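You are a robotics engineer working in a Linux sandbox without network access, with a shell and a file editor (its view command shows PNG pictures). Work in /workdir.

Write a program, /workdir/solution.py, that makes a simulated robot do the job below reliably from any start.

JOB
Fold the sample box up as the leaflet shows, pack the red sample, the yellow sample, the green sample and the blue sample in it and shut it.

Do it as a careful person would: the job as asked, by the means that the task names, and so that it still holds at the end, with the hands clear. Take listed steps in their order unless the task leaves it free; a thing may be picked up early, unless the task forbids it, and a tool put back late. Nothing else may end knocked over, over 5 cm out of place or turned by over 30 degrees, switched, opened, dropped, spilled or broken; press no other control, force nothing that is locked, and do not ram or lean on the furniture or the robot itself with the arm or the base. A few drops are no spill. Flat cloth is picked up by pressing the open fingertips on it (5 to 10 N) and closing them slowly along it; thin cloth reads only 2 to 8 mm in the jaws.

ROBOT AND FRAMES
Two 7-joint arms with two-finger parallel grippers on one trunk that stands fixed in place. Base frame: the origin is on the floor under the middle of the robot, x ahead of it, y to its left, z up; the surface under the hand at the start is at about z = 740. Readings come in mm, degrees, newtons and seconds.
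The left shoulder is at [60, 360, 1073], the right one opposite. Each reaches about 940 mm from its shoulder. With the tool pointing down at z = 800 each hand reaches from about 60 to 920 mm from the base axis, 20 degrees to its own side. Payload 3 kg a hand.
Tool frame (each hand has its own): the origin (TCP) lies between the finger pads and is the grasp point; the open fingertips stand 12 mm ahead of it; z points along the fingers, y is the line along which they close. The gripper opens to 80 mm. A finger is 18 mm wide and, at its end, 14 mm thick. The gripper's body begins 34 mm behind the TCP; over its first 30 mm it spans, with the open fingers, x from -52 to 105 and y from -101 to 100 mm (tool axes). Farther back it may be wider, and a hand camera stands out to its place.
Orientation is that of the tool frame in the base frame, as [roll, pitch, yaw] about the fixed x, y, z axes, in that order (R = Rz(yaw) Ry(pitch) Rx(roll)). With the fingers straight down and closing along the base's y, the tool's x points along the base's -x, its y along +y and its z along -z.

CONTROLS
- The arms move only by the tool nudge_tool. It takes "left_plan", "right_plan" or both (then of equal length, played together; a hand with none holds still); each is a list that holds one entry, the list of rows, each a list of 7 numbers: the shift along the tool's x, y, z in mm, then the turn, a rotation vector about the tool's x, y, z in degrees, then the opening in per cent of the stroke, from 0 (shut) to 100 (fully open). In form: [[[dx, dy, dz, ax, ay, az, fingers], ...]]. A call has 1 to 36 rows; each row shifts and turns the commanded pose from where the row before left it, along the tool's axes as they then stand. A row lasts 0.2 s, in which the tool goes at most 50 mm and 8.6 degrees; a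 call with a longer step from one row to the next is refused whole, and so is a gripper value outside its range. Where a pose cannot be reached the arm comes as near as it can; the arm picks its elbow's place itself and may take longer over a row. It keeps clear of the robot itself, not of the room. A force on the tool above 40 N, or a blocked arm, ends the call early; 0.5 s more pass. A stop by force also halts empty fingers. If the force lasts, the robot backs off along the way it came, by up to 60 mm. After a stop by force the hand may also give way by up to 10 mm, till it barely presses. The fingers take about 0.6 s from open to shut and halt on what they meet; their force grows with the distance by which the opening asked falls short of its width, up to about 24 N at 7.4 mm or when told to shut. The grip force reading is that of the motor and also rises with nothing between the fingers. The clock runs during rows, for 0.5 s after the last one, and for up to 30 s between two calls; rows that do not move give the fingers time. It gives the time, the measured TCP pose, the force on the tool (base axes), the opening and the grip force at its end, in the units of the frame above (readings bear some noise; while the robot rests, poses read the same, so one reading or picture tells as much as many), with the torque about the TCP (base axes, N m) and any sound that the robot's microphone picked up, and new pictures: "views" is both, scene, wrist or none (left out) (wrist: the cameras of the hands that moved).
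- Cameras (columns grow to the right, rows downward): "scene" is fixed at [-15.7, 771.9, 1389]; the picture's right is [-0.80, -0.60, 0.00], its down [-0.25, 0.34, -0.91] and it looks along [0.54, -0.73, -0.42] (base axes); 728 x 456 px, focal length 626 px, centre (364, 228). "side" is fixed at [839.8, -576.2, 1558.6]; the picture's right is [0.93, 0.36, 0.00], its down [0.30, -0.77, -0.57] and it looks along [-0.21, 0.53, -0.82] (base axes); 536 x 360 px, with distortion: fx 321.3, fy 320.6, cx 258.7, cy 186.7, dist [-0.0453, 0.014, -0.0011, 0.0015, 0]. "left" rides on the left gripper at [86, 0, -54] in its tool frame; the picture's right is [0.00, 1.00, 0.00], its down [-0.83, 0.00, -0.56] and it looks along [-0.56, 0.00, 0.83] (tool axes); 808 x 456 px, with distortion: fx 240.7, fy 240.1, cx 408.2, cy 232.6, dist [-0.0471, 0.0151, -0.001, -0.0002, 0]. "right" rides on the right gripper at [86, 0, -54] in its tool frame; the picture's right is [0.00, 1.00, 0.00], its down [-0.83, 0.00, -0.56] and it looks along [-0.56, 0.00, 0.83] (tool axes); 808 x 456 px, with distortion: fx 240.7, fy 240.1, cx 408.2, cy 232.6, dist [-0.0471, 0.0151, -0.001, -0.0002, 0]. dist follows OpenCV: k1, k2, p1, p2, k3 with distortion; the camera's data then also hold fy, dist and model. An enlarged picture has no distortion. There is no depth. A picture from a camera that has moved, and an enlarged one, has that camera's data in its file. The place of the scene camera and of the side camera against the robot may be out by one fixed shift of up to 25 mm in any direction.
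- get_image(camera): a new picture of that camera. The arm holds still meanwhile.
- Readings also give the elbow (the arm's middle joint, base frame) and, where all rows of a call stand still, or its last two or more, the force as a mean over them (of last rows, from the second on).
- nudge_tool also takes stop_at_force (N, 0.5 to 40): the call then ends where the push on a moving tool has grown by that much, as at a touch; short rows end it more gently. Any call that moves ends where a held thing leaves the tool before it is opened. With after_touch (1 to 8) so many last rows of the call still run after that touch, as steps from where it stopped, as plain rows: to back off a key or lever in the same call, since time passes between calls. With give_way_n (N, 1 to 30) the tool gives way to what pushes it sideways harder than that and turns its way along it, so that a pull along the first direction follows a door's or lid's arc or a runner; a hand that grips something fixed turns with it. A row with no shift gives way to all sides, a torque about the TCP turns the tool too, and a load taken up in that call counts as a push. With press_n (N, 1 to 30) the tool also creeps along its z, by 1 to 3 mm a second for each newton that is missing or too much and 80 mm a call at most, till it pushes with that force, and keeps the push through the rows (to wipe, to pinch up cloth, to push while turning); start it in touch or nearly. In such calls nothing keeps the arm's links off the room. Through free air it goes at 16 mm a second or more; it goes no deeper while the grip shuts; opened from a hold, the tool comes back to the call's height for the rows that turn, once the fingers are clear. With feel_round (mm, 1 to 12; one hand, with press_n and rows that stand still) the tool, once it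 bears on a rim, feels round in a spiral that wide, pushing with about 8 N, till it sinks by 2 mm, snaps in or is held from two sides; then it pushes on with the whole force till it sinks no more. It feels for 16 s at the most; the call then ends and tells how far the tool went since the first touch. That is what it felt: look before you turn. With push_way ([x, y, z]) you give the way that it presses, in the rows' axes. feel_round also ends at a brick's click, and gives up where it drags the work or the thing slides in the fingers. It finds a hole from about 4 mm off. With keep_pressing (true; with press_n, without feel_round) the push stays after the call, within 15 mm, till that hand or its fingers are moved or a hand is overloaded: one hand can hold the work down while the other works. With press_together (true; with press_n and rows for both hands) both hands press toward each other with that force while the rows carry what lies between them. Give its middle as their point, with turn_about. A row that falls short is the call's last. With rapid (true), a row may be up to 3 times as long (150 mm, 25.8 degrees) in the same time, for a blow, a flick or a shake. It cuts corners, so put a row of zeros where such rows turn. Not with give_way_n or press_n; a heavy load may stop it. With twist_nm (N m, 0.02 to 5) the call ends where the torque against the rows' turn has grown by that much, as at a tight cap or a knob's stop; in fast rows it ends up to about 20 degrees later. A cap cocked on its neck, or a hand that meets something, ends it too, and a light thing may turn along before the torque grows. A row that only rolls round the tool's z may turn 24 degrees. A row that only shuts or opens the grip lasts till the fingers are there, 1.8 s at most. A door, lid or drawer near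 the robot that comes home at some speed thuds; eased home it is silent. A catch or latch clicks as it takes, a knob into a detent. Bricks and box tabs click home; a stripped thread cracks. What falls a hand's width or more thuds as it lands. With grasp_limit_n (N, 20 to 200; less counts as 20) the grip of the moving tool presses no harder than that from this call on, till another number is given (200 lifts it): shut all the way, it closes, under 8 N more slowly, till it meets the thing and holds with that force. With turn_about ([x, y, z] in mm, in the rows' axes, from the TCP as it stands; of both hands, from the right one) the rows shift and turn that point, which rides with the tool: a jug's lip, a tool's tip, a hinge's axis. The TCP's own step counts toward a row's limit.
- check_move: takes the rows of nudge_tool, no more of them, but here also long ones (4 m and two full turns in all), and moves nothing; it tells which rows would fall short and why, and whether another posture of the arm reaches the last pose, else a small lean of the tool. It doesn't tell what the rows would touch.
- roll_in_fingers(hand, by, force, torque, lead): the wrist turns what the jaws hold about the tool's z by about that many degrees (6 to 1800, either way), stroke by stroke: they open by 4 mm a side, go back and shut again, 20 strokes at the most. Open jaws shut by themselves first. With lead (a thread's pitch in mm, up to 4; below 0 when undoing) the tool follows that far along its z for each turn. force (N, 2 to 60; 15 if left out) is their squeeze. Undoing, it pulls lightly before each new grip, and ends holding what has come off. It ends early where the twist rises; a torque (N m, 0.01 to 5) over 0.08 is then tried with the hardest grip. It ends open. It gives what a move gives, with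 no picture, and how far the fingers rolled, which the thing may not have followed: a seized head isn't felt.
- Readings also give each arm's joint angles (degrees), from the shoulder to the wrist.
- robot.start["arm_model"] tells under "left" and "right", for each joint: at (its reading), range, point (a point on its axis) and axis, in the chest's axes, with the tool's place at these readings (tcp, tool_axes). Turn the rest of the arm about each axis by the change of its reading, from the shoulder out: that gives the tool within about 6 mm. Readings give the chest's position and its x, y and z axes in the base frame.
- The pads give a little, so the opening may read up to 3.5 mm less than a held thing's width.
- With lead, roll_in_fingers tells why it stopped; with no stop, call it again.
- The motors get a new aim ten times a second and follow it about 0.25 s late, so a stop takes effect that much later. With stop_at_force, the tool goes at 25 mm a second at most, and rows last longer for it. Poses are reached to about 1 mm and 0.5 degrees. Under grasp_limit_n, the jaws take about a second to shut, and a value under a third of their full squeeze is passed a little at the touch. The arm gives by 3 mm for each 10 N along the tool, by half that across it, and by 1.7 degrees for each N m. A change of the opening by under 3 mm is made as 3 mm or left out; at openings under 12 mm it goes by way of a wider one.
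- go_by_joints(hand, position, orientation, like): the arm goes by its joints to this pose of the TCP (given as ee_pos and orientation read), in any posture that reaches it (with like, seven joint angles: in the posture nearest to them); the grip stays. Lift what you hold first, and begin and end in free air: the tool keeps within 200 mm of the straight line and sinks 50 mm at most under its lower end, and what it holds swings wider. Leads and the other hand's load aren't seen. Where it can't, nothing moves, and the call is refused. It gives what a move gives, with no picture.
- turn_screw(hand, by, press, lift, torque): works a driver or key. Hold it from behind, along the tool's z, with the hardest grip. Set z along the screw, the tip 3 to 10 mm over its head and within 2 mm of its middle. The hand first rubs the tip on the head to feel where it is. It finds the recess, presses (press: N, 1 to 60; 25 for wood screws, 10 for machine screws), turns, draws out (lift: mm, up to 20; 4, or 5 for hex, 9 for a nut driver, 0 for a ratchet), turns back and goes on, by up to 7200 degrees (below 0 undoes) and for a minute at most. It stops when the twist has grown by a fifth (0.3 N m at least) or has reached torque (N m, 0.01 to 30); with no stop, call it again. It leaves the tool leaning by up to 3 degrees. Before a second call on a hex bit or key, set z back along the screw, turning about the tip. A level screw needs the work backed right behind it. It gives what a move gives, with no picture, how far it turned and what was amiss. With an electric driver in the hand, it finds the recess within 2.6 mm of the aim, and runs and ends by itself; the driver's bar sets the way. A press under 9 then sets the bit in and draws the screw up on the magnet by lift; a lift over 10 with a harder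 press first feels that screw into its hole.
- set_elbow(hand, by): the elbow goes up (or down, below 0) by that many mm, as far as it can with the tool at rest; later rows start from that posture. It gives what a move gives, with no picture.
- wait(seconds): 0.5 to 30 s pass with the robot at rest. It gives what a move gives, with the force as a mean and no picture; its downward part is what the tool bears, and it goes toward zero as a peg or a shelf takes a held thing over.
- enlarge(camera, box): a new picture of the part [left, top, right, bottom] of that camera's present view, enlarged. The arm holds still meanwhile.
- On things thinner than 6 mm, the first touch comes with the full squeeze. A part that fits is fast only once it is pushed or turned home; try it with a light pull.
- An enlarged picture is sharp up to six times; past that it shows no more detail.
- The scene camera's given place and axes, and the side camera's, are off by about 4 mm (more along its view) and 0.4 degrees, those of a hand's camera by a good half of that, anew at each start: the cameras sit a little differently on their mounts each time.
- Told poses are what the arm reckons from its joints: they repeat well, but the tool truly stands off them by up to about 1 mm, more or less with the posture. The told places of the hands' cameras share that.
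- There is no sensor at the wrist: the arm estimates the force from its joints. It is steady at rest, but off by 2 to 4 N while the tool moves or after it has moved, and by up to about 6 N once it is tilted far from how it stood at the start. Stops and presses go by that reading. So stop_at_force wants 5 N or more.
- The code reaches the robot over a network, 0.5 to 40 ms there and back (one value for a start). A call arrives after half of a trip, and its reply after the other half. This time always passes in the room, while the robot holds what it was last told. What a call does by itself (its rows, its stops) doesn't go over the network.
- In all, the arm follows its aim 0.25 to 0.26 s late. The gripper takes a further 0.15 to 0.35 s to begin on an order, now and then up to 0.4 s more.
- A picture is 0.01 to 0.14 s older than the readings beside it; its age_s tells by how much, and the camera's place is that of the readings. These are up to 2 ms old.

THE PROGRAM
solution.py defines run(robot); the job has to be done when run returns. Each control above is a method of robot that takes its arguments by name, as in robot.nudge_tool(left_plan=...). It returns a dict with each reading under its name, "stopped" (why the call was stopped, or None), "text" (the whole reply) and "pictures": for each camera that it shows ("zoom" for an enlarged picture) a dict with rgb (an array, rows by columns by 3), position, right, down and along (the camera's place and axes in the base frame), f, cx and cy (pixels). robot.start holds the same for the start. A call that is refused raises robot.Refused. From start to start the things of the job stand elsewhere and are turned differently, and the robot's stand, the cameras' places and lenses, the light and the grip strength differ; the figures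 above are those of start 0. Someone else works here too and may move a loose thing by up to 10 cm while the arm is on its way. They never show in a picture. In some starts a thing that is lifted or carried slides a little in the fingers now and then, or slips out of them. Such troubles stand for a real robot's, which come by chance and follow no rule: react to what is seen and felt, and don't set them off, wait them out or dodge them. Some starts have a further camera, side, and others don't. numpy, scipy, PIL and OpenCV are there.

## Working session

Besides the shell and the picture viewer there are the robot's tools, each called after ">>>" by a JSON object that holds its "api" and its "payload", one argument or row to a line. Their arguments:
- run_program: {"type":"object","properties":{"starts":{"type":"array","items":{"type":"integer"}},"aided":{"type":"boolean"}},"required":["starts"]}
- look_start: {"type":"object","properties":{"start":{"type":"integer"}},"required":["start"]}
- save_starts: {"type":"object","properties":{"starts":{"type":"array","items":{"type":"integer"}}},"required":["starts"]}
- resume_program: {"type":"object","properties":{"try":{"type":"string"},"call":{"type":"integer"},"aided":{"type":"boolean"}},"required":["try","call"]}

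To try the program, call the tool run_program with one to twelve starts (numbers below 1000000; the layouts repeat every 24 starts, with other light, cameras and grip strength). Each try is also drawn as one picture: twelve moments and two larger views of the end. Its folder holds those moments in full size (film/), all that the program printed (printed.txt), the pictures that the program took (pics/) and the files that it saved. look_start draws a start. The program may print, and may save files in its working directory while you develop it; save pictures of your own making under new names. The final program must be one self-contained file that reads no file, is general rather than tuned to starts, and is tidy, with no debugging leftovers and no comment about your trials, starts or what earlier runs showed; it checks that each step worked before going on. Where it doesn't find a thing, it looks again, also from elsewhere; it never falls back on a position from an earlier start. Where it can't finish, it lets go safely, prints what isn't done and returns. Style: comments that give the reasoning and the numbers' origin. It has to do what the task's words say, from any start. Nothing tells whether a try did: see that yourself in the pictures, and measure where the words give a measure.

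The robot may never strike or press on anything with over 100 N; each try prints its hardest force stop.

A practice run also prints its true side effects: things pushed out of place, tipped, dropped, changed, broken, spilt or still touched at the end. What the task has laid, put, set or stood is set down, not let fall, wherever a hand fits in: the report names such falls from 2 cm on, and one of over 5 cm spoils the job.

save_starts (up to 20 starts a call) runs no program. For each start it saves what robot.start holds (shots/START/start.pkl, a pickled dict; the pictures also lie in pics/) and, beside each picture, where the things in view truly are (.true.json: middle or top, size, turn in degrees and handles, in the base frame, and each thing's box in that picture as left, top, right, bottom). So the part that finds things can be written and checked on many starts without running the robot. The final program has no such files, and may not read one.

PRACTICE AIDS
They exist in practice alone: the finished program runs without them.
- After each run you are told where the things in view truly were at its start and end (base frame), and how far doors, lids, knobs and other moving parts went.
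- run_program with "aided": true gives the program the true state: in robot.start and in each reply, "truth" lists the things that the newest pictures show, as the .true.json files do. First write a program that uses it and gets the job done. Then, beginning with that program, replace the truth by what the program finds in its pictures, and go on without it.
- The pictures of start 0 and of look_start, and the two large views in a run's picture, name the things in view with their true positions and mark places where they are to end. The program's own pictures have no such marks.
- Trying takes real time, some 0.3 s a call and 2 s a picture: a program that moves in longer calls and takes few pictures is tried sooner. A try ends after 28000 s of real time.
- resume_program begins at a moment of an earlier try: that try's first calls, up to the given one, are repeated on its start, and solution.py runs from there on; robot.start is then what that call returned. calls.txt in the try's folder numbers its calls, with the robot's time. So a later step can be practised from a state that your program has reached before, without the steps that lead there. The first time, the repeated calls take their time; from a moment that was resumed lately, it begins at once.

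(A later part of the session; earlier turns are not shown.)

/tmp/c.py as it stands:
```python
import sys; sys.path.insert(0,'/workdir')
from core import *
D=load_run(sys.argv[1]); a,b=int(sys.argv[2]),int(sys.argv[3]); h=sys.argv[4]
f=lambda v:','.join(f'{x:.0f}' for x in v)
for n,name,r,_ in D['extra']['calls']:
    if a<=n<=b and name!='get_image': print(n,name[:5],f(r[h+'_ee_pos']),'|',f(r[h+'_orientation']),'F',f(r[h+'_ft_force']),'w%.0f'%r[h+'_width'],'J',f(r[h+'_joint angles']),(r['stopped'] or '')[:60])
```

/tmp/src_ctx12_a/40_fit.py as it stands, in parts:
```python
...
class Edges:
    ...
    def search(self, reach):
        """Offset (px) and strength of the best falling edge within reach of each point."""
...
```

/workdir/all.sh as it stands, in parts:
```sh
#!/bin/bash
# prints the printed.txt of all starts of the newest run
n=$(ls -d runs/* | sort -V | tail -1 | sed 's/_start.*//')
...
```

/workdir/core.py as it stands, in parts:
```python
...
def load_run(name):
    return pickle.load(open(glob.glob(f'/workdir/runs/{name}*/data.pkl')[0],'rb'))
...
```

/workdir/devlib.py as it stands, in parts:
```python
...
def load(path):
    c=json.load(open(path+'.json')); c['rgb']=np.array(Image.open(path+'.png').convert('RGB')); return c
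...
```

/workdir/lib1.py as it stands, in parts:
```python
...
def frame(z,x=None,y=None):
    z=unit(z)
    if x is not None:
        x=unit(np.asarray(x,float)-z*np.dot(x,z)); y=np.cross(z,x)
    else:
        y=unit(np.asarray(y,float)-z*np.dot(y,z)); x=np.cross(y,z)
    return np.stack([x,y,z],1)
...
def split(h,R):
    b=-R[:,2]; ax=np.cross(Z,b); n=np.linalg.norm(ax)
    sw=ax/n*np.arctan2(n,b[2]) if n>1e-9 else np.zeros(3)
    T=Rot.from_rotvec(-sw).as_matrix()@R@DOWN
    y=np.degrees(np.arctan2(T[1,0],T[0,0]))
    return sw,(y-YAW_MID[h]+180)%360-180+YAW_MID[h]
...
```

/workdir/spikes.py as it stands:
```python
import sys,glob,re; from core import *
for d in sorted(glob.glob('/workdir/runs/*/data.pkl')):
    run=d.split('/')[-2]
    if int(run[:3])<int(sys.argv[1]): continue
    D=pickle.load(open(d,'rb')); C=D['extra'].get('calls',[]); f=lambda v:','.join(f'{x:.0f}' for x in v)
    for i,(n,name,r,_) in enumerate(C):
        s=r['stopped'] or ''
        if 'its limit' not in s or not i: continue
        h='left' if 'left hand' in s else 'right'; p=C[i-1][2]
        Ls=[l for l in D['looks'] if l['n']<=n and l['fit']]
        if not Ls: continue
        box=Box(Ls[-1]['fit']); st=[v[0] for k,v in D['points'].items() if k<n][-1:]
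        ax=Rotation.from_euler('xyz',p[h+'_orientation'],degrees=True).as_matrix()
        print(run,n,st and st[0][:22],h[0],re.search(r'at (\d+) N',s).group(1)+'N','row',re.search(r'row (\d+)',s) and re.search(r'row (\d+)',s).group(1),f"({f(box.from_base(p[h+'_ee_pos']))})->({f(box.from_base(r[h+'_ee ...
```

```bash
cd /workdir; cat > /tmp/s1.py <<'E'
import sys,glob,re; sys.path.insert(0,'/workdir')
from core import *
for d in sorted(glob.glob('/workdir/runs/082*/data.pkl')):
    run=d.split('/')[-2]; D=pickle.load(open(d,'rb'))
    e=re.search(r'edge(\d+)',open(d.replace('data.pkl','printed.txt')).read()).group(1)
    L=[l for l in D['looks'] if l['truth']][-24:]
    print(run[4:],e,'yaw',' '.join(f"{l['truth']['yaw']:.0f}" for l in L),'| x',' '.join(f"{l['truth']['x']:.0f}" for l in L[::4]))
    st=[n for n,_,r,_ in D['extra']['calls'] if r['stopped'] and 'its limit' in r['stopped']]
    for n in st: print('    stop at cycle',sum(l['n']<n for l in L)-1,n)
E
python3 /tmp/s1.py; python3 spikes.py 073 | head -20 | cut -c1-150; for r in 079_start5 079_start20 081_start29 081_start37 073_start11 079_start18 079_start3 079_start8; do echo $r $(grep -h 'edge' runs/$r/printed.txt|head -1); done
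```

```text
start1 504 yaw 1 1 1 1 1 1 1 1 1 1 1 1 1 1 1 1 0 0 0 0 0 0 0 0 | x 595 597 598 599 601 602
start14 504 yaw -1 -1 -1 -1 -1 -1 -1 -1 -1 -1 -1 -1 -1 -1 -1 -1 -1 -1 -1 -1 -1 -1 -1 -1 | x 597 598 600 602 604 605
start15 500 yaw -1 -1 -1 -1 -1 -1 -1 -1 -1 -1 -1 -1 -1 -1 -1 -1 -1 -1 -1 -2 -2 -2 -2 -2 | x 600 601 603 604 606 607
start17 552 yaw 1 1 1 1 1 1 1 1 1 1 1 0 10 10 10 10 10 10 10 10 10 10 10 10 | x 619 620 622 596 598 599
    stop at cycle 14 232
start19 548 yaw 1 0 0 0 0 0 0 0 0 0 0 0 0 0 0 0 0 9 9 9 9 9 8 8 | x 621 624 626 627 629 605
    stop at cycle 16 266
start20 504 yaw 0 0 0 0 0 0 0 0 0 0 0 0 0 0 0 0 0 0 -1 -1 -1 -1 -1 -1 | x 597 598 600 602 603 605
start29 552 yaw 1 1 1 1 1 1 1 1 8 8 8 8 8 7 7 7 7 7 7 7 7 7 7 7 | x 620 622 606 609 612 614
    stop at cycle 7 175
start3 504 yaw -1 -1 -1 -1 -1 -1 -1 -1 -1 -1 -1 -1 -1 -1 -1 -1 -1 -1 -1 -1 -2 -2 -2 -2 | x 596 598 601 601 604 606
start37 552 yaw -1 -1 -1 -1 -1 -1 -1 -1 -1 -96 -96 -96 -96 -96 -96 -96 -96 -96 -96 -96 -96 -96 -96 -96 | x 623 625 627 48 48 48
    stop at cycle 8 220
start5 548 yaw 1 1 1 1 1 2 2 2 2 2 2 1 1 1 1 1 1 1 1 1 1 1 1 1 | x 621 623 624 626 629 632
    stop at cycle 4 124
start7 504 yaw -2 -2 -2 -2 -2 -2 -2 -2 -2 -2 -2 -3 -3 -3 -3 -3 -3 -3 -3 -3 -3 -3 -3 -3 | x 595 597 600 602 605 607
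start9 504 yaw 0 0 0 0 0 0 0 0 0 0 0 0 0 0 0 0 0 0 0 0 0 0 0 -1 | x 598 600 602 604 606 608
073_start11 100 turn_blank r 198N row 2 (-1,-140,15)->(-1,-137,15) F(-3,-2,12) w80 lean0.3
073_start11 301 lift_inner_wall l 40N row 9 (-1,185,56)->(0,185,12) F(0,0,-0) w0 lean0.3
073_start13 160 raise_side[-1] l 46N row 27 (27,54,15)->(29,56,16) F(4,1,22) w79 lean8.2
073_start16 88 raise_side[1] l 40N row 2 (-31,52,16)->(-31,52,16) F(-6,5,23) w80 lean8.3
073_start4 106 raise_side[1] r 40N row 10 (156,-52,57)->(156,-52,14) F(1,-1,-0) w0 lean18.2
074_start11 103 survey r 40N row 2 (1,-15,16)->(7,-13,17) F(-4,-2,9) w80 lean12.1
074_start6 43 survey r 40N row 6 (-37,-24,16)->(-14,-31,17) F(4,1,9) w79 lean12.0
079_start18 115 raise_side[1] l 40N row 2 (-29,51,16)->(-29,52,16) F(-6,5,24) w80 lean7.9
079_start20 382 roll_inner_wall r 40N row 3 (0,-124,15)->(1,-124,15) F(-7,-3,25) w80 lean0.2
079_start20 415 roll_inner_wall r 246N row 3 (1,-125,15)->(5,-125,15) F(-4,-1,28) w80 lean0.1
079_start3 455 bend_in_air['flap'] l 42N row 1 (3,22,16)->(3,21,16) F(-7,6,25) w80 lean7.9
079_start5 114 raise_side[1] l 40N row 2 (-28,53,16)->(-28,53,16) F(-4,6,25) w80 lean7.8
079_start5 328 roll_inner_wall r 396N row 5 (0,-125,15)->(1,-121,15) F(-8,-1,26) w80 lean0.0
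079_start8 166 raise_side[-1] l 40N row 2 (27,51,16)->(25,51,17) F(3,2,22) w79 lean8.0
079_start8 415 roll_inner_wall l 42N row 4 (4,60,58)->(5,59,58) F(-9,11,28) w34 lean0.8
079_start8 444 roll_inner_wall l 44N row 2 (2,61,58)->(3,60,58) F(-11,13,36) w30 lean0.7
079_start8 471 roll_inner_wall l 40N row 3 (0,69,56)->(1,68,57) F(-6,10,16) w37 lean0.8
079_start8 498 roll_inner_wall l 43N row 2 (4,61,58)->(5,61,57) F(-10,9,36) w29 lean0.8
079_start8 527 roll_inner_wall l 53N row 2 (4,64,57)->(5,63,57) F(-9,14,34) w28 lean0.7
081_start29 248 lift_inner_wall r 192N row 12 (0,-145,16)->(0,-146,16) F(-10,2,25) w80 lean7.7
079_start5 edge548 ends -532 184
079_start20 edge504 ends -680 32
081_start29 edge552 ends -528 184
081_start37 edge552 ends -680 32
073_start11 edge552 ends -484 232
079_start18 edge504 ends -576 136
079_start3 edge504 ends -580 132
079_start8 edge504 ends -580 136
```

```bash
cd /workdir; cat > /tmp/s2.py <<'E'
import sys,glob,re; sys.path.insert(0,'/workdir')
from core import *
for run,n in (('079_start20',382),('079_start20',415),('079_start5',328),('081_start29',248),('081_start37',311),('073_start11',100),('074_start11',103),('074_start6',43),('079_start18',115),('079_start3',455),('079_start5',114),('079_start8',166),('073_start16',88),('073_start13',160),('082_start17',232),('082_start19',266),('082_start29',175),('082_start37',220),('082_start5',124)):
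    D=load_run(run); L=[l for l in D['looks'] if l['n']<=n and l['truth']][-1]['truth']
    e=re.search(r'edge(\d+)',open(f'/workdir/runs/{run}/printed.txt').read())
    print(run,n,e and e.group(1),{k:round(L[k],1) for k in('x','y','yaw')})
E
python3 /tmp/s2.py; python3 -c "import mujoco; print(mujoco.__version__)"
```

```text
079_start20 382 504 {'x': 599.0, 'y': -233.0, 'yaw': -2.0}
079_start20 415 504 {'x': 600.0, 'y': -242.0, 'yaw': -2.0}
079_start5 328 548 {'x': 628.0, 'y': -182.0, 'yaw': 0.0}
081_start29 248 552 {'x': 627.0, 'y': -178.0, 'yaw': 2.0}
081_start37 311 552 {'x': 629.0, 'y': -231.0, 'yaw': -1.0}
073_start11 100 552 {'x': 620.0, 'y': -155.0, 'yaw': -2.0}
074_start11 103 None {'x': 686.0, 'y': -10.0, 'yaw': -13.0}
074_start6 43 None {'x': 663.0, 'y': -308.0, 'yaw': -15.0}
079_start18 115 504 {'x': 598.0, 'y': -219.0, 'yaw': 0.0}
079_start3 455 504 {'x': 597.0, 'y': -185.0, 'yaw': 0.0}
079_start5 114 548 {'x': 621.0, 'y': -177.0, 'yaw': 0.0}
079_start8 166 504 {'x': 597.0, 'y': -188.0, 'yaw': 0.0}
073_start16 88 504 {'x': 598.0, 'y': -250.0, 'yaw': 1.0}
073_start13 160 548 {'x': 623.0, 'y': -240.0, 'yaw': -2.0}
082_start17 232 552 {'x': 597.0, 'y': -145.0, 'yaw': 10.0}
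082_start19 266 548 {'x': 629.0, 'y': -175.0, 'yaw': 0.0}
082_start29 175 552 {'x': 623.0, 'y': -176.0, 'yaw': 1.0}
082_start37 220 552 {'x': 627.0, 'y': -228.0, 'yaw': -1.0}
082_start5 124 548 {'x': 623.0, 'y': -162.0, 'yaw': 1.0}
3.10.0
```

```bash
mkdir -p /tmp/mj; cd /tmp/mj; cat > t.py <<'E'
import mujoco,numpy as np,sys,time
from scipy.spatial.transform import Rotation as R
rng=np.random.default_rng(0)
def model(hx,hy,mesh=False):
    g=f'<geom type="box" size="{hx} {hy} .0015"/>' if not mesh else '<geom type="mesh" mesh="m"/>'
    v=' '.join(f'{a*hx} {b*hy} {c*.0015}' for a in(-1,1) for b in(-1,1) for c in(-1,1))
    return mujoco.MjModel.from_xml_string(f'<mujoco><asset><mesh name="m" vertex="{v}"/></asset><worldbody><geom type="box" size=".3 .6 .015" pos=".3 0 -.015"/><body><freejoint/>{g}</body></worldbody></mujoco>')
def test(hx,hy,over,yaw,mesh=False,N=60000):
    m=model(hx,hy,mesh); d=mujoco.MjData(m); bad=0; worst=0
    tl=10**rng.uniform(-6,-2.7,(N,1))*rng.normal(size=(N,2))
    Q=R.from_euler('xyz',np.c_[tl,np.radians(rng.uniform(*yaw,N))]).as_quat()[:,[3,0,1,2]]
    for i in range(N):
        d.qpos[:3]=(hx-over+rng.uniform(-.002,.002),rng.uniform(-.2,.2),.0015-10**rng.uniform(-5,-3.5)); d.qpos[3:]=Q[i]
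        mujoco.mj_kinematics(m,d); mujoco.mj_collision(m,d)
        if d.ncon:
            dist=d.contact.dist.min(); nz=np.abs(d.contact.frame[:,2]).min()
            if dist<-.0012 or nz<.9: bad+=1; worst=min(worst,dist)
    return bad,round(worst*1000,1)
for name,hx,hy in(('lid',.0875,.066),('base',.0915,.0715),('back',.0915,.0228)):
  for mesh in (False,True):
    print(name,'mesh' if mesh else 'box',[(o,y,test(hx,hy,o/1000,y,mesh,20000)) for o in(-15,0,15) for y in((-2,2),(5,9))],flush=True)
E
timeout 550 python3 t.py
```

```text
lid box [(-15, (-2, 2), (0, 0)), (-15, (5, 9), (0, 0)), (0, (-2, 2), (0, 0)), (0, (5, 9), (0, 0)), (15, (-2, 2), (0, 0)), (15, (5, 9), (0, 0))]
lid mesh [(-15, (-2, 2), (0, 0)), (-15, (5, 9), (0, 0)), (0, (-2, 2), (0, 0)), (0, (5, 9), (0, 0)), (15, (-2, 2), (0, 0)), (15, (5, 9), (0, 0))]
base box [(-15, (-2, 2), (0, 0)), (-15, (5, 9), (0, 0)), (0, (-2, 2), (0, 0)), (0, (5, 9), (0, 0)), (15, (-2, 2), (0, 0)), (15, (5, 9), (0, 0))]
base mesh [(-15, (-2, 2), (0, 0)), (-15, (5, 9), (0, 0)), (0, (-2, 2), (0, 0)), (0, (5, 9), (0, 0)), (15, (-2, 2), (0, 0)), (15, (5, 9), (0, 0))]
back box [(-15, (-2, 2), (0, 0)), (-15, (5, 9), (0, 0)), (0, (-2, 2), (0, 0)), (0, (5, 9), (0, 0)), (15, (-2, 2), (0, 0)), (15, (5, 9), (0, 0))]
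back mesh [(-15, (-2, 2), (0, 0)), (-15, (5, 9), (0, 0)), (0, (-2, 2), (0, 0)), (0, (5, 9), (0, 0)), (15, (-2, 2), (0, 0)), (15, (5, 9), (0, 0))]
```

```bash
cd /tmp/mj; cat > t2.py <<'E'
exec(open('t.py').read().split("for name,hx")[0])
t=time.time()
for name,hx,hy in(('lid',.0875,.066),('base',.0915,.0715),('back',.0915,.0228)):
    print(name,[(o,y,test(hx,hy,o/1000,y,False,1000000)) for o,y in((-15,(-2,2)),(12,(-2,2)))],time.time()-t,flush=True)
E
timeout 550 python3 t2.py
```

```text
lid [(-15, (-2, 2), (0, 0)), (12, (-2, 2), (0, 0))] 25.017314434051514
base [(-15, (-2, 2), (0, 0)), (12, (-2, 2), (0, 0))] 49.691007137298584
back [(-15, (-2, 2), (0, 0)), (12, (-2, 2), (0, 0))] 76.4368646144867
```

```bash
cd /workdir
cat guard.py; python3 guard.py 081 | cut -c1-220; grep -B3 -A3 'cannot reach' runs/081_start37/printed.txt runs/081_start10/printed.txt | cut -c1-220
```

```text
import sys; sys.path.insert(0,'/workdir')
from armfk import *
def parts(h,r):
    P,A_,t,R=fk(h,r[h+'_joint angles']); w=P[4]; z=R[:,2]; f=unit(P[3]-w); s=1 if h=='right' else -1
    return (w+s*85*A_[5],w+s*75*A_[5]+130*f),[(w,t-207*z),(t-110*z,t-260*z),(t-65*z-70*R[:,1],t-65*z+70*R[:,1])],np.linalg.norm(w-SHOULDER[h])
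def gd(r):
    a,b=parts('left',r),parts('right',r)
    return min([segd(*a[0],*b[0])+8]+[segd(*x[0],*s)-(10 if i==2 else 0) for x,y in((a,b),(b,a)) for i,s in enumerate(y[1])]),a[2],b[2]
n=sys.argv[1] if len(sys.argv)>1 else sorted(glob.glob('/workdir/runs/*'))[-1].split('/')[-1][:3]
for d in sorted(glob.glob(f'/workdir/runs/{n}*/data.pkl')):
    D=pickle.load(open(d,'rb')); P=sorted(D['points']); C=D['extra']['calls']; out=[]
    for a,b in zip(P,P[1:]+[9999]):
        c=[(gd(r),r) for n_,_,r,_ in C if a<n_<=b]
        if not c: continue
        g=np.array([x[0] for x in c]); s=''
        if g[:,0].min()<125: s+=f' guard{g[:,0].min():.0f}'
        for i,h in ((1,'L'),(2,'R')):
            if g[:,i].max()>700: s+=f' {h}far{g[:,i].max():.0f}'
            if g[:,i].min()<310: s+=f' {h}near{g[:,i].min():.0f}'
        for h in HANDS:
            q=np.array([r[h+'_joint angles'] for _,r in c]); R=np.array(MODEL[h]['range']); m=np.minimum(q-R[:,0],R[:,1]-q).min(0)
            for j in np.where(m<6)[0]: s+=f' {h[0]}J{j+1}:{m[j]:.0f}'
        f=max(np.linalg.norm(r[h+'_ft_force']) for _,r in c for h in HANDS)
        if f>30: s+=f' F{f:.0f}'
        if s: out.append(f"{D['points'][a][0]}{s}")
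    print(d.split('/')[-2],'; '.join(out))
081_start1 shut_lid guard111 lJ2:2
081_start10 turn_ear[-1, 1] guard120; lift_inner_wall F31; raise_front guard82; raise_front guard80; raise_front F31
081_start21 raise_side[-1] Rnear307; turn_ear[-1, 1] guard118; bend_in_air[('wing', -1)] Rnear309
081_start22 pack['red'] Lfar707
081_start23 raise_side[-1] Rnear308; turn_ear[-1, 1] guard117; turn_ear[1, 1] F30; bend_in_air[('wing', -1)] Rnear309
081_start29 turn_ear[-1, 1] guard124; roll_inner_wall F31; pack['red'] Rfar710; pack['green'] Rfar700; pack['blue'] Lfar703
081_start32 turn_ear[-1, 1] guard118; lift_inner_wall F31
081_start35 
081_start36 turn_ear[1, 1] guard124; pack['yellow'] Rfar709; pack['green'] Lfar706
081_start37 raise_side[-1] Lfar706; turn_ear[-1, 1] guard120; roll_inner_wall guard87; roll_inner_wall Lfar711 F30; bend_in_air[('wing', 1)] Lfar704; bend_in_air[('wing', -1)] Lfar704; bend_in_air['flap'] Lfar707; crease
081_start40 turn_ear[-1, 1] guard118; roll_inner_wall F30; bend_in_air[('wing', -1)] Rnear308; pack['yellow'] Lfar706
081_start44 pack['green'] Lfar707
runs/081_start37/printed.txt->> #353 roll_inner_wall t=723 real=850
runs/081_start37/printed.txt-  #354 TXT ['left hand out of reach, approached as far as the arm can: row 16 (row 16: the arm would meet the other arm; short by 33.0 mm and 0.0 degrees)']
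runs/081_start37/printed.txt-  #355 TXT ['left hand out of reach, approached as far as the arm can: row 1 (row 1: the arm would meet the other arm; short by 33.0 mm and 0.0 degrees)']
runs/081_start37/printed.txt:rolling the inner wall in: the left hand cannot reach its place
runs/081_start37/printed.txt-#364 look2 ok 533/538 0s d(-1.1,-0.6,-0.3) FW33/33 WT38/34 IW2/7
runs/081_start37/printed.txt->> #364 roll_inner_wall t=744 real=870
runs/081_start37/printed.txt-  #395 TXT ['heard: click, click']
--
runs/081_start10/printed.txt-  #309 TXT ['left hand out of reach, approached as far as the arm can: row 11 (row 11: the arm would meet the other arm; short by 5.0 mm and 0.0 degrees)']
runs/081_start10/printed.txt-  #310 TXT ['left hand out of reach, approached as far as the arm can: row 1 (row 1: the arm would meet the other arm; short by 40.0 mm and 0.0 degrees)']
runs/081_start10/printed.txt-   hand gap -15 at 309
runs/081_start10/printed.txt:raising the front wall: the left hand cannot reach its place
runs/081_start10/printed.txt-  #311 TXT ['left hand out of reach, approached as far as the arm can: row 2 (row 2: the arm would meet the other arm; short by 8.0 mm and 0.0 degrees)']
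runs/081_start10/printed.txt-#318 look2 ok 540/542 0s d(-2.0,-0.4,0.8) FW1/1 WT20/20
runs/081_start10/printed.txt-#318 see2 yellow [739.2 -65.7 785. ] yaw92 slope30 roll-165 ([781.0, -34.0, 755.0], 150.0, 0)
--
runs/081_start10/printed.txt-  #329 TXT ['left hand out of reach, approached as far as the arm can: row 11 (row 11: the arm would meet the other arm; short by 6.0 mm and 0.0 degrees)']
runs/081_start10/printed.txt-  #330 TXT ['left hand out of reach, approached as far as the arm can: row 1 (row 1: the arm would meet the other arm; short by 31.0 mm and 0.0 degrees)']
runs/081_start10/printed.txt-   hand gap -17 at 329
runs/081_start10/printed.txt:raising the front wall: the left hand cannot reach its place
runs/081_start10/printed.txt-  #331 TXT ['left hand out of reach, approached as far as the arm can: row 2 (row 2: the arm would meet the other arm; short by 8.0 mm and 0.0 degrees)']
runs/081_start10/printed.txt-#338 look2 ok 541/542 0s d(-2.2,-0.6,0.8) FW0/1 WT21/20
runs/081_start10/printed.txt->> #338 raise_front t=649 real=769
```

```bash
cd /workdir; grep -v '^$' runs/081_start10/printed.txt | sed -n '18,200p' | cut -c1-170 | grep -v 'TXT' | head -90; python3 /tmp/c.py 081_start10 297 311 left;  python3 /tmp/c.py 081_start10 297 311 right | tail -8
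```

```text
#170 see2 yellow [736.9 -66.3 785. ] yaw89 slope32 roll-162 ([781.0, -34.0, 755.0], 150.0, 0)
   right cost1 askew0 aside0 lean10 open50 (737,-66)->(765,-35,0)
   off [16.   1.  15.5] -30 tilt 0  |602,-197,1 y-1 t0
>> #180 turn_ear[1, -1] t=358 real=423
#205 look2 ok 562/567 0s d(-1.9,-1.4,0.1) FBE91/90
#205 see2 yellow [749.5 -53.9 771.7] yaw90 slope30 roll-150 ([781.0, -34.0, 755.0], 150.0, 0)
  #208 unwind right [-32. -24.  16.] -> [-18. -23.   1.] 
   left cost1 askew0 aside0 lean10 open50 (749,-54)->(765,-35,330)
   off [16.   1.  15.5] 0 tilt 0  |602,-197,1 y-1 t0
>> #216 turn_ear[-1, 1] t=422 real=495
   hand gap -6 at 229
#240 look2 ok 568/568 1s d(-2.2,-0.7,0.1) NFE84/84
#240 see2 yellow [751.5 -54.1 771.7] yaw95 slope29 roll-150 ([781.0, -34.0, 755.0], 150.0, 0)
   left cost1 askew0 aside0 lean10 open50 (751,-54)->(765,-35,330)
   off [16.   1.  15.5] 0 tilt 0  |603,-198,1 y-1 t0
>> #250 turn_ear[1, 1] t=484 real=586
   hand gap -6 at 263
  #271 unwind left [-34.  -1.  60.] -> [-34.  -0.  60.] 
#275 look2 ok 539/542 0s d(-2.8,-1.1,-0.1) FFE83/82
>> #275 lift_inner_wall t=536 real=651
  #296 unwind right [-35.  13.  48.] -> [-7.  9. 19.] 
#297 look2 ok 543/543 0s d(-2.4,-0.3,0.8) WT21/20
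#297 see2 yellow [738.2 -66.  785. ] yaw94 slope30 roll-162 ([781.0, -34.0, 755.0], 150.0, 0)
  #300 unwind left [-39. -24.  23.] -> [-18. -22.   2.] 
   right cost1 askew0 aside0 lean0 open50 (738,-66)->(750,-50,150)
   off [31.  16.  15.5] 0 tilt 0  |604,-200,1 y-2 t0
>> #308 raise_front t=599 real=720
   hand gap -15 at 309
raising the front wall: the left hand cannot reach its place
#318 look2 ok 540/542 0s d(-2.0,-0.4,0.8) FW1/1 WT20/20
#318 see2 yellow [739.2 -65.7 785. ] yaw92 slope30 roll-165 ([781.0, -34.0, 755.0], 150.0, 0)
   right cost1 askew0 aside0 lean0 open50 (739,-66)->(750,-50,150)
   off [31.  16.  15.5] 0 tilt 0  |604,-200,1 y-2 t0
>> #328 raise_front t=632 real=751
   hand gap -17 at 329
raising the front wall: the left hand cannot reach its place
#338 look2 ok 541/542 0s d(-2.2,-0.6,0.8) FW0/1 WT21/20
>> #338 raise_front t=649 real=769
   hand gap 6 at 350
#359 look2 ok 532/538 0s d(-2.4,-0.3,-0.1) FW38/38 WT31/30
>> #359 roll_inner_wall t=696 real=820
  #400 unwind right [-34.  12.  46.] -> [-6.  9. 18.] 
#401 look2 ok 451/455 0s d(-2.8,-0.7,0.3) FW91/89 WT79/81
>> #401 raise_back t=775 real=933
   hand gap 9 at 414
#424 look2 ok 419/441 0s d(-1.6,-1.0,0.5) BW44/45 LID2/0
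>> #424 bend_in_air[('wing', 1)] t=836 real=1031
#446 look2 ok 428/449 1s d(-2.4,-0.8,0.5) NS87/90 BW44/45 LID-1/-1 FWG54/53
>> #446 bend_in_air[('wing', -1)] t=883 real=1084
#467 look2 ok 424/452 0s d(-1.8,-0.5,0.7) NS87/90 BW44/45 LID1/-0 NW51/50
>> #467 bend_in_air['flap'] t=929 real=1132
#488 look2 ok 431/458 5s d(-2.0,-1.0,-0.2) NS86/90 BW10/10 LID1/-0 FL57/55
>> #488 crease_on_table['flap'] t=976 real=1189
#510 look2 ok 418/434 1s d(-2.1,-0.8,-0.3) FL76/74
#510 see2 yellow [738.4 -68.  785. ] yaw94 slope29 roll-162 ([781.0, -34.0, 755.0], 150.0, 0)
   right cost1 askew0 aside0 lean0 open50 (738,-68)->(750,-50,150)
   off [31.  16.  15.5] 0 tilt 0  |600,-203,0 y0 t0
>> #520 crease_on_table[('wing', 1)] t=1048 real=1253
#543 look2 ok 429/447 2s d(-1.6,-0.2,0.6) FWG99/97
>> #543 crease_on_table[('wing', -1)] t=1099 real=1305
#565 look2 ok 427/449 0s d(-2.2,-0.8,-0.0) NW96/95
#565 see2 yellow [739.2 -67.3 785. ] yaw93 slope29 roll-163 ([781.0, -34.0, 755.0], 150.0, 0)
   right cost1 askew0 aside0 lean0 open50 (739,-67)->(750,-50,150)
   off [31.  16.  15.5] 0 tilt 0  |602,-205,0 y0 t0
>> #575 raise_back t=1171 real=1365
   hand gap -8 at 588
#598 look2 ok 422/462 0s d(-1.8,-1.5,0.4) NS86/90 BW46/45 LID2/1 FWG100/97
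>> #598 pack['red'] t=1228 real=1445
   right cost0 askew0 aside0 lean0 open50 (587,56)->(636,-220,0)
   off [ 1.6  1.2 15.5] 0 tilt 0 BW45 |598,-196,0 y0 t0
#626 look2 ok 408/454 7s d(-1.8,-1.3,0.5) NS86/90 BW46/45 LID1/1 FWG100/97
>> #626 pack['yellow'] t=1274 real=1492
   right cost1 askew0 aside0 lean10 open50 (780,-34)->(636,-176,180)
moving the yellow sample: stopped in row 11 (right hand): the held thing left the tool; the commanded pose is now the measured one
#652 look2 ok 418/460 13s d(-1.6,-1.8,0.5) NS85/90 BW47/45 LID1/1 FWG101/97
>> #652 pack['green'] t=1323 real=1544
   right cost8 E askew0 aside0 lean20 open80 (691,89)->(615,40,120)
   off [ 0.   0.  15.5] -1 tilt 0  |598,-196,0 y0 t0
   right cost0 askew0 aside0 lean0 open50 (614,39)->(557,-221,180)
   off [ 0.4  1.2 15.5] 0 tilt 0 BW45 |598,-196,0 y0 t0
#701 look2 ok 423/459 2s d(-1.8,-1.6,0.5) NS86/90 BW46/45 LID1/1 FWG101/97
>> #701 pack['blue'] t=1409 real=1626
   left cost1 askew0 aside0 lean10 open50 (698,21)->(556,-177,180)
   off [ 0.   1.  15.5] 0 tilt 0 BW45 |598,-196,0 y0 t0
#729 look2 ok 429/463 26s d(-1.9,-1.7,0.5) NS85/90 BW47/45 LID0/1 FWG101/97
#735 look2 ok 428/461 1s d(-1.9,-1.8,0.5) NS86/90 FBE93/90 BW47/45 LID0/1 FWG101/97
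>> #735 shut_lid t=1481 real=1719
#738 look1 NONE 73/209 2s d(-1.9,-1.8,0.5) NS86/90 FBE93/90 FWG101/97
shutting the lid: the lid jams
#759 look2 ok 263/354 8s d(-1.5,-6.0,0.4) NS86/90 FBE93/90 FW86/89 BW58/50 LID34/41 FWG101/97
298 nudge 524,132,1020 | 180,0,180 F 2,0,-0 w0 J -29,-3,55,129,3,53,24 
299 nudge 445,470,1021 | 180,0,180 F 0,1,-2 w0 J -39,-24,23,149,11,53,-25 
300 go_by 445,470,1022 | 180,0,180 F 1,1,0 w0 J -18,-22,2,150,1,52,-17 
302 nudge 445,470,1022 | 180,0,180 F 1,1,0 w0 J -18,-22,2,150,1,52,-17 
303 nudge 443,472,1020 | 180,0,180 F 1,0,1 w0 J -18,-22,2,150,1,52,-17 
304 nudge 443,472,1020 | 180,0,180 F 1,1,0 w0 J -18,-22,2,150,1,52,-17 
305 nudge 443,472,1020 | 180,0,180 F 1,0,1 w0 J -18,-22,2,150,1,52,-17 
307 nudge 443,472,1020 | 180,0,180 F 1,0,-0 w0 J -18,-22,2,150,1,52,-17 
309 nudge 560,131,900 | 180,-0,179 F 2,-0,-1 w0 J 2,16,22,127,-9,39,30 
310 nudge 560,131,900 | 180,-0,179 F 2,-0,-1 w0 J 2,16,22,127,-9,39,30 
311 nudge 559,131,921 | 180,-0,179 F 2,-0,-2 w0 J 2,13,23,127,-8,41,29 
302 nudge 579,-249,930 | 180,0,-91 F -1,-2,1 w80 J -7,9,19,130,-4,41,-74 
303 nudge 579,-249,930 | 180,0,-91 F -1,-2,1 w80 J -7,9,19,130,-4,41,-74 
304 nudge 739,-79,889 | 180,-31,-86 F -1,-0,-1 w80 J 24,56,10,59,-36,82,-54 
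305 nudge 739,-79,928 | 180,-30,-86 F -2,-2,-1 w80 J 24,54,10,58,-35,85,-55 
307 nudge 739,-80,863 | 180,-31,-86 F -0,0,-0 w80 J 24,58,9,59,-36,80,-53 
309 nudge 739,-80,864 | 180,-31,-86 F 0,-0,0 w80 J 24,58,9,59,-36,80,-53 
310 nudge 739,-80,863 | 180,-31,-86 F 0,-0,0 w80 J 24,58,9,59,-36,80,-53 
311 nudge 739,-80,893 | 180,-31,-86 F -0,1,0 w80 J 24,56,9,59,-35,82,-54 
```

```bash
cd /workdir; python3 /tmp/c.py 081_start37 350 366 left;  python3 /tmp/c.py 081_start37 350 366 right
```

```text
350 nudge 442,471,1021 | -180,-0,180 F 0,3,0 w38 J -18,-22,2,150,1,53,-17 
352 nudge 442,471,1021 | -180,-0,180 F -0,3,-1 w38 J -18,-22,2,150,1,53,-17 
354 nudge 615,-33,871 | -180,0,-179 F -0,4,-0 w38 J 18,38,20,96,-16,48,46 
355 nudge 615,-33,871 | -180,0,-179 F -1,4,-0 w38 J 18,38,20,96,-16,48,46 
356 nudge 615,-33,871 | -180,0,-179 F -0,4,-0 w68 J 18,38,20,96,-16,48,46 
357 nudge 615,-33,907 | -180,0,-179 F -1,3,-0 w68 J 17,35,21,96,-15,52,45 
358 nudge 615,27,907 | -180,0,-179 F -0,1,0 w68 J 10,30,23,105,-15,48,41 
359 nudge 615,26,906 | -180,0,-179 F -1,2,2 w68 J 11,30,23,105,-15,48,41 
360 nudge 522,87,1000 | -180,-0,-180 F 1,1,0 w68 J 5,3,26,126,-2,51,32 
361 nudge 522,86,1000 | -180,-0,180 F 1,4,2 w68 J 5,3,26,126,-2,51,32 
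363 nudge 522,86,1000 | -180,-0,180 F 1,4,2 w68 J 5,3,26,126,-2,51,32 
365 nudge 626,-63,861 | 180,-0,-180 F 0,3,1 w38 J 20,44,20,88,-18,52,47 
366 nudge 627,-63,861 | -180,0,-180 F -0,2,0 w38 J 20,44,20,88,-18,51,47 
350 nudge 802,-140,920 | 180,-2,-23 F 0,2,1 w80 J 4,53,22,63,-20,66,-132 
352 nudge 803,-140,855 | 180,-2,-23 F -1,2,-0 w80 J 4,58,20,63,-21,60,-131 
354 nudge 803,-140,855 | 180,-2,-23 F -1,3,-1 w80 J 4,58,20,63,-21,60,-132 
355 nudge 803,-140,855 | 180,-2,-23 F -1,3,-2 w80 J 4,58,20,63,-21,60,-131 
356 nudge 803,-140,855 | 180,-2,-23 F -1,3,-2 w80 J 4,58,20,63,-21,60,-131 
357 nudge 802,-140,889 | 180,-2,-23 F -0,2,-0 w80 J 4,55,21,63,-21,63,-132 
358 nudge 804,-199,890 | 180,-2,-23 F -1,2,1 w80 J -2,52,21,70,-20,60,-136 
359 nudge 804,-200,890 | 180,-2,-23 F -1,2,1 w80 J -2,52,21,70,-20,60,-136 
360 nudge 804,-199,890 | 180,-2,-23 F -0,1,1 w80 J -2,52,21,70,-20,60,-136 
361 nudge 608,-296,930 | 180,-0,-179 F -1,1,1 w80 J 7,12,0,126,0,42,6 
363 nudge 608,-296,930 | -180,0,-89 F -1,1,2 w80 J -2,12,9,126,-3,42,-82 
365 nudge 608,-295,930 | -180,0,-89 F -0,2,3 w80 J -2,12,9,126,-3,42,-82 
366 nudge 628,-374,850 | -180,8,-89 F -0,1,0 w80 J -12,24,10,123,7,34,-100 
```

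```bash
cd /workdir; cat src/50*; cat showsee.py resee.py; cat core.py
```

```text
# ---------------------------------------------------------------------------
# The samples: U-shaped covers, painted outside and grey inside
# ---------------------------------------------------------------------------

HUES = {"red": 355, "yellow": 47, "green": 141, "blue": 212}  # in packing order
SAMPLE_LENGTH, SAMPLE_WIDTH, SAMPLE_HEIGHT = 72.0, 25.0, 31.0
MIDDLE = SAMPLE_HEIGHT / 2 * Z


def make_shell():
    """A cover's painted faces as quadrilaterals: its walls and round back, then its rims."""
    half = [(30, 12.5, 0), (33, 12.2, 6), (34.5, 11.8, 21), (36, 8.5, 26.5), (36, 3, 30)]
    outer = np.array(half + [(x, -y, z) for x, y, z in reversed(half)])
    inner, other_end = outer * (1, 0.82, 0.92), vec(-1, 1, 1)
    ribs = [(inner * other_end, outer * other_end), (outer * other_end, outer), (outer, inner)]
    faces = [(a[k], b[k], b[k + 1], a[k + 1]) for a, b in ribs for k in range(len(outer) - 1)]
    faces += [(a * other_end, a, b, b * other_end) for a, b in ((inner[0], outer[0]), (outer[-1], inner[-1]))]
    return np.array(faces)


SHELL = make_shell()


class Sample:
    """A sample's place: the middle of its foot in the base frame, and its long axis.

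    One that has fallen may also slope along that axis and be rolled about it, both
    about its middle.
    """

    def __init__(self, foot, yaw, slope=0.0, roll=0.0):
        self.foot, self.yaw, self.slope, self.roll = np.asarray(foot, float), yaw, slope, roll
        self.axes = rot(Z, yaw) @ rot(Y, slope)

    def to_base(self, points):
        return (np.asarray(points, float) - MIDDLE) @ self.axes.T + MIDDLE + self.foot

    def covers(self, points):
        local = (points - self.foot) @ rot(Z, self.yaw)
        return np.any(np.all(np.abs(local[:, :2]) < (SAMPLE_LENGTH / 2 - 1, SAMPLE_WIDTH / 2 - 1), 1))

    def faces(self, grow=1.0):
        return self.to_base(MIDDLE + grow * (SHELL - MIDDLE) @ rot(X, self.roll).T)

    def outline(self, view, grow=1.0):
        return cv2.convexHull(view.project(self.faces(grow)).reshape(-1, 2).astype(np.float32))[:, 0]

    def moved(self, step):
        """Shifted along, across and up, then turned in yaw, slope and roll."""
        return Sample(self.foot + rot(Z, self.yaw) @ step[:3], *(step[3:] + (self.yaw, self.slope, self.roll)))

    def reversed(self):
        """The same place, counted from the other end."""
        return Sample(self.foot, self.yaw + 180, -self.slope, -self.roll)


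def paint_votes(view, name, box):
    """For each pixel, how well it suits this sample's paint and how well its lining, from -1 to 1.

    The limits part the paints from their look-alikes: the tan table and the brown cut
    edges (yellow), the pale green bench next door, and the floor, half as bright as blue.
    The lining has a tenth more blue than red, which card has not, even in shade.
    """
    hue, saturation, value = cv2.split(cv2.cvtColor(view.colour, cv2.COLOR_RGB2HSV))
    red, green, blue = cv2.split(view.colour)
    limits = {"red": (14, 0.35, 0.25), "yellow": (14, 0.48, 0.45), "green": (28, 0.33, 0.25), "blue": (14, 0.38, 0.55)}
    paints = {other: (np.abs(wrap(hue - HUES[other])) < spread) & (saturation > vivid) & (value > bright)
              for other, (spread, vivid, bright) in limits.items()}
    lining = (blue > 1.06 * red) & (blue > 1.02 * green) & (saturation < 0.33) & (value < 0.7)
    rays = view.rays(lattice(np.arange(2, view.width, 4), np.arange(2, view.height, 4)))
    standing = [solid for solid in box.solids() if solid[1][2, 2] < 0.95]
    hand, wall = (np.kron(view.first_hit(rays, solids)[0].reshape(view.height // 4, -1) >= 0, np.ones((4, 4), bool))
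                  for solids in (view.hands, standing))
    votes = np.full((view.height, view.width, 2), -1, np.float32)
    votes[np.any(list(paints.values()), 0) | (green < 0.42) | hand | wall] = 0
    votes[lining & ~hand] = (-0.5, 1)
    votes[paints[name]] = (1, -0.3)
    return votes


def votes_inside(votes, polygons):
    """The votes within these polygons, weighted by how much of each pixel they cover."""
    corners = np.reshape(polygons, (-1, 2))
    if not len(corners):
        return np.zeros((1, 1, 2))
    low = np.maximum(np.floor(corners.min(0)).astype(int) - 2, 0)
    high = np.minimum(np.ceil(corners.max(0)).astype(int) + 3, votes.shape[1::-1])
    if np.any(high <= low):
        return np.zeros((1, 1, 2))
    fine = 4  # drawn this much finer than the pixels
    cover = np.zeros(((high - low) * fine)[::-1], np.uint8)
    for polygon in np.round((np.asarray(polygons) - low + 0.5) * fine - 0.5).astype(np.int32):
        cv2.fillConvexPoly(cover, polygon, 255)
    cover = cv2.resize(cover, tuple(int(n) for n in high - low), interpolation=cv2.INTER_AREA)
    return cover[..., None] / np.float32(255) * votes[low[1]:high[1], low[0]:high[0]]


def sample_score(sample, views, votes):
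    """Paint is due where its outer faces show, lining where only inner ones do."""
    score, shell = 0.0, sample.faces()
    for view, v in zip(views, votes):
        faces = view.project(shell)
        one, other = faces[:, 2] - faces[:, 0], faces[:, 3] - faces[:, 1]
        paint, lining = votes_inside(v, faces[one[:, 0] * other[:, 1] > one[:, 1] * other[:, 0]]).sum((0, 1))
        score += paint - lining + votes_inside(v, faces)[..., 1].sum()
    return score


def likeness(sample, views, votes):
    """Share of the outline that looks as it should, less the paint just outside it."""
    area = spilt = 0.0
    for view, v in zip(views, votes):
        inner, outer = (votes_inside(v, [sample.outline(view, grow)])[..., 0] for grow in (1.0, 1.35))
        if inner.max() > 0 or view.sees([sample.foot + MIDDLE])[0]:
            area += cv2.contourArea(sample.outline(view))
            spilt += outer[outer > 0].sum() - inner[inner > 0].sum()
    return (sample_score(sample, views, votes) - 2 * spilt) / area if area else 0.0


def fit_sample(guesses, views, votes, floor, resting):
    """Move and turn the best of these guesses until it explains the most pixels."""
    def rated(sample):
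        gap = sample.faces()[..., 2].min() - floor(sample.foot)
        if resting or gap < 0:
            sample = sample.moved(vec(0, 0, -gap, 0, 0, 0))
        return sample_score(sample, views, votes), sample

    steps = np.diag([1.0, 1, 1, 2, 3, 5])[[0, 1, 3] if resting else range(6)]
    best = max(map(rated, guesses), key=lambda r: r[0])
    for size in (6, 3, 1.5, 0.7, 0.35):
        for _ in range(8):
            trial = max((rated(best[1].moved(s * size * step)) for step in steps for s in (-1, 1)),
                        key=lambda r: r[0])
            if trial[0] <= best[0]:
                break
            best = trial
    return best[1]


def paint_patches(views, votes, level, plausible):
    """Patches of paint, each as the foot of a sample on the table and the way up its line of sight."""
    patches = []
    for view, v in zip(views, votes):
        paint = cv2.dilate((v[..., 0] > 0).astype(np.uint8), np.ones((3, 3)))
        _, _, stats, middles = cv2.connectedComponentsWithStats(paint)
        eye = view.pose()[0]
        for area, ray in zip(stats[1:, cv2.CC_STAT_AREA], view.rays(middles)[1:]):
            depth = (level + MIDDLE[2] - eye[2]) / ray[2]
            foot = eye + depth * ray - MIDDLE
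            # Upside down, a sample shows little more paint than its thin rims.
            big = depth > 0 and area * (depth / view.focal[0]) ** 2 > 150
            if big and plausible(foot):
                patches.append((-area, foot, ray / ray[2]))
    patches.sort(key=lambda patch: patch[0])
    return [(foot, up) for k, (_, foot, up) in enumerate(patches)
            if all(np.linalg.norm(foot - larger[1]) > 20 for larger in patches[:k])][:4]


def find_sample(name, views, box, level, plausible):
    """The sample that fits this paint best at a plausible place, or None."""
    def floor(foot):
        return level + CARD * np.all(np.abs(box.from_base(foot)[:2]) < (HALF_U, HALF_V))

    def consider(guesses, resting, handicap):
        fit = fit_sample(guesses, views, votes, floor, resting)
        if plausible(fit.foot):
            rated.append((likeness(fit, views, votes) - handicap, fit))

    votes = [paint_votes(view, name, box) for view in views]
    patches, yaws = paint_patches(views, votes, level, plausible), range(0, 180, 20)
    # Half hidden by a finger or a wall, a sample still rates 0.35.
    rated = [(0.3, None)]
    for foot, _ in patches:
        consider([Sample(foot, yaw) for yaw in yaws], True, 0.0)
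    if max(rating for rating, _ in rated) < 0.8:
        # It may have fallen over, or onto something; only two views tell the height.
        for (foot, up), roll in product(patches, (0, 90, 180, 270)):
            if roll:
                consider([Sample(foot, yaw, 0, roll) for yaw in yaws], True, 0.06)
            if len(views) > 1:
                consider([Sample(foot + height * up, yaw, slope, roll) for height, yaw, slope
                          in product((15, 30), yaws, (-35, 0, 35))], False, 0.18)
    return max(rated, key=lambda r: r[0])[1]
import sys
from core import *
ims=[]
for a in sys.argv[1:]:
    run,n,name,*mode=a.split(':'); s=[s for s in load_run(run)['extra']['sees'] if s['n']==int(n) and s['name'].startswith(name)][0]; T=s['truth']; c=np.array(T['centre'],float)
    views=[unpack(v) for v in s['views']]; box=Box(s['box'])
    t=Sample(c-MIDDLE+.5*Z,T['yaw'],0,T['tilt'])
    if mode: t=find_sample(s['name'],views,box,box['z'],lambda p:np.linalg.norm((p-c)[:2])<140) or t
    for v in views[:2]:
        votes=paint_votes(v,s['name'],box); px=v.project(t.faces()); m=v.project(c[None])[0]; r=max(22,int(np.abs(px-m).max()*1.15)); k=100/r
        M=np.array([[k,0,100-k*m[0]],[0,k,100-k*m[1]]])
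        im=cv2.warpAffine(v.rgb[...,::-1].copy(),M,(200,200),flags=cv2.INTER_CUBIC)
        vo=cv2.warpAffine(np.dstack([votes[...,1]*110+120,(votes.max(2)>-1)*90+20,votes[...,0]*110+120]).astype(np.uint8),M,(200,200),flags=0)
        q=(px-m)*k+100; faces=q; o,p=faces[:,2]-faces[:,0],faces[:,3]-faces[:,1]
        cv2.polylines(vo,[cv2.convexHull(q.reshape(-1,2).astype(np.float32)).round().astype(np.int32)],True,(0,255,0),1)
        cv2.polylines(vo,list(faces[o[:,0]*p[:,1]>o[:,1]*p[:,0]].round().astype(np.int32)),True,(255,255,255),1)
        ims.append(np.vstack([im,vo])); print(a,f'{likeness(t,[v],[votes]):.2f}',end='; ')
while len(ims)%7: ims.append(ims[0]*0)
cv2.imwrite('/tmp/a.png',np.vstack([np.hstack(ims[i:i+7]) for i in range(0,len(ims),7)]))
import sys,time; sys.path.insert(0,'/workdir')
from core import *
import core
from multiprocessing import Pool
def one(a):
    run,s=a; views=[unpack(v) for v in s['views']]; box=Box(s['box']); T=s['truth']
    c=np.array(T['centre'])+s['off']; t=time.time()
    f=find_sample(s['name'],views,box,box['z'],lambda p:np.linalg.norm((p-c)[:2])<140); t=time.time()-t
    old=np.linalg.norm(s['fit'][0][:2]-c[:2]) if s['ok'] else -1
    dist=np.linalg.norm(views[0].pose()[0]-c)
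    if f is None: return run,s['n'],s['name'],len(views),dist,old,-1,0,0,0,0,T['tilt'],t,0,np.zeros(3)
    votes=[paint_votes(v,s['name'],box) for v in views]
    return run,s['n'],s['name'],len(views),dist,old,np.linalg.norm(f.foot[:2]-c[:2]),f.foot[2]+15.5-c[2],wrap(f.yaw-T['yaw'],180),f.slope,wrap(f.roll),T['tilt'],t,likeness(f,views,votes),(f.foot-c)@rot(Z,T['yaw'])*vec(np.sign((views[0].pose()[0]-c)@rot(Z,T['yaw'])@X),1,0)
if __name__=='__main__':
    jobs=[]; every=int(sys.argv[2]) if len(sys.argv)>2 else 1
    for d in sorted(glob.glob(f'/workdir/runs/{sys.argv[1]}*/data.pkl')):
        D=pickle.load(open(d,'rb')); off=np.median([[l['fit'][k]-l['truth'][k] for k in 'xy']+[0] for l in D['looks'] if l['fit'] and l['truth']] or [[0,0,0]],0)
        S=[dict(s,off=off) for s in D['extra'].get('sees',[]) if s['truth']]
        jobs+=[(d.split('/')[-2],s) for i,s in enumerate(S) if len(s['views'])!=2 or i%every==0 or s['truth']['tilt']>10]
    R=Pool(2).map(one,jobs); pickle.dump(R,open('/tmp/resee.pkl','wb'))
    for lo,hi in((0,200),(200,400),(400,900)):
        r=[x for x in R if lo<x[4]<=hi and x[11]<10]
        if not r: continue
        o=np.array([x[5] for x in r]); n=np.array([x[6] for x in r])
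        print(lo,hi,len(r),'old none',(o<0).sum(),np.percentile(o[o>=0],[50,90,100]),'new none',(n<0).sum(),np.percentile(n[n>=0],[50,90,100]),'posture wrong',sum(abs(x[10])>30 or abs(x[9])>10 or abs(x[7])>8 for x in r),'along',np.percentile([x[14][0] for x in r],[10,50,90]),'across',np.percentile([x[14][1] for x in r],[10,50,90]),'time',np.percentile([x[12] for x in r],[50,100]),'like',np.percentile([x[13] for x in r],[10,50,90]))
    bad=[x for x in R if x[11]>10 or abs(x[10])>30 or abs(x[9])>10 or abs(x[7])>8 or x[6]>max(x[5]+3,5) or (x[6]<0)!=(x[5]<0)]
    print(len(bad),'run n name views dist old new dz dyaw slope roll tilt t like')
    for x in bad[:int(sys.argv[3]) if len(sys.argv)>3 else 30]: print(*[f'{y:.0f}' if isinstance(y,(float,np.floating)) else y for y in x[:-2]],f'{x[-2]:.2f}')
import glob
_src=''.join(open(f).read()+'\n\n' for f in sorted(glob.glob('/workdir/src/[0-8]*.py')))
open('/tmp/core_all.py','w').write(_src)
exec(compile(_src,'/tmp/core_all.py','exec'))
np.set_printoptions(precision=2,suppress=True,linewidth=200)
def hand_of(r,h): return (vec(*r[h+'_ee_pos']),Rotation.from_euler('xyz',r[h+'_orientation'],degrees=True).as_matrix(),r[h+'_width'])
def overlay(view,box,path,scale=2,pale=False):
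    im=view.rgb[...,::-1].copy() if not pale else cv2.cvtColor(np.clip(view.pale*200,0,255).astype(np.uint8),cv2.COLOR_GRAY2BGR)
    im=cv2.resize(im,None,fx=scale,fy=scale,interpolation=cv2.INTER_CUBIC)
    e=Edges(view,box); f=e.found()
    for p,ok in zip(e.pixels,f): cv2.circle(im,tuple(int(x) for x in ((p+.5)*scale-.5)*16),20,(0,200,0) if ok else (0,0,255),-1,cv2.LINE_AA,4)
    if path: cv2.imwrite(path,im)
    return im

import pickle,json
def start_views(st):
    r=pickle.load(open(f'/workdir/shots/{st}/start.pkl','rb'))
    return [View(r['pictures'][h],np.zeros(8),hand_of(r,h),hand_of(r,o)) for h,o in (('right','left'),('left','right'))],r
def start_truth(st):
    T={}
    for f in glob.glob(f'/workdir/shots/{st}/pics/*.true.json'):
        j=json.load(open(f)); j=j if isinstance(j,list) else j.get('things',j)
        for t in j: T[t['name']]=t
    return T

def load_run(name):
    return pickle.load(open(glob.glob(f'/workdir/runs/{name}*/data.pkl')[0],'rb'))
def unpack(d):
    rgb=cv2.imdecode(d['png'],1); a=d['told_axes']
    pic=dict(rgb=rgb,position=d['told_eye'],right=a[:,0],down=a[:,1],along=a[:,2],f=d['focal'][0],fy=d['focal'][1],cx=d['centre'][0],cy=d['centre'][1],dist=d['dist'])
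    return View(pic,d['mount'].copy(),*d['handposes'])
def map_picture(heights,samples={},zoom=2):
    im=cv2.applyColorMap(np.clip(heights*.85,0,255).astype(np.uint8),cv2.COLORMAP_TURBO); im[heights==0]=255
    im=cv2.resize(im,None,fx=zoom,fy=zoom,interpolation=0)
    for k,s in samples.items():
        s=s if isinstance(s,Sample) else Sample(*s)
        q=((s.to_base([(-36,-12,0),(36,-12,0),(36,12,0),(-36,12,0)])[:,:2]-GRID[0,0])/CELL*zoom)[:,::-1].round().astype(np.int32)
        cv2.fillConvexPoly(im,q,dict(red=(0,0,255),yellow=(0,200,200),green=(0,160,0),blue=(255,0,0))[k])
    return im[::-1,::-1].copy()
```

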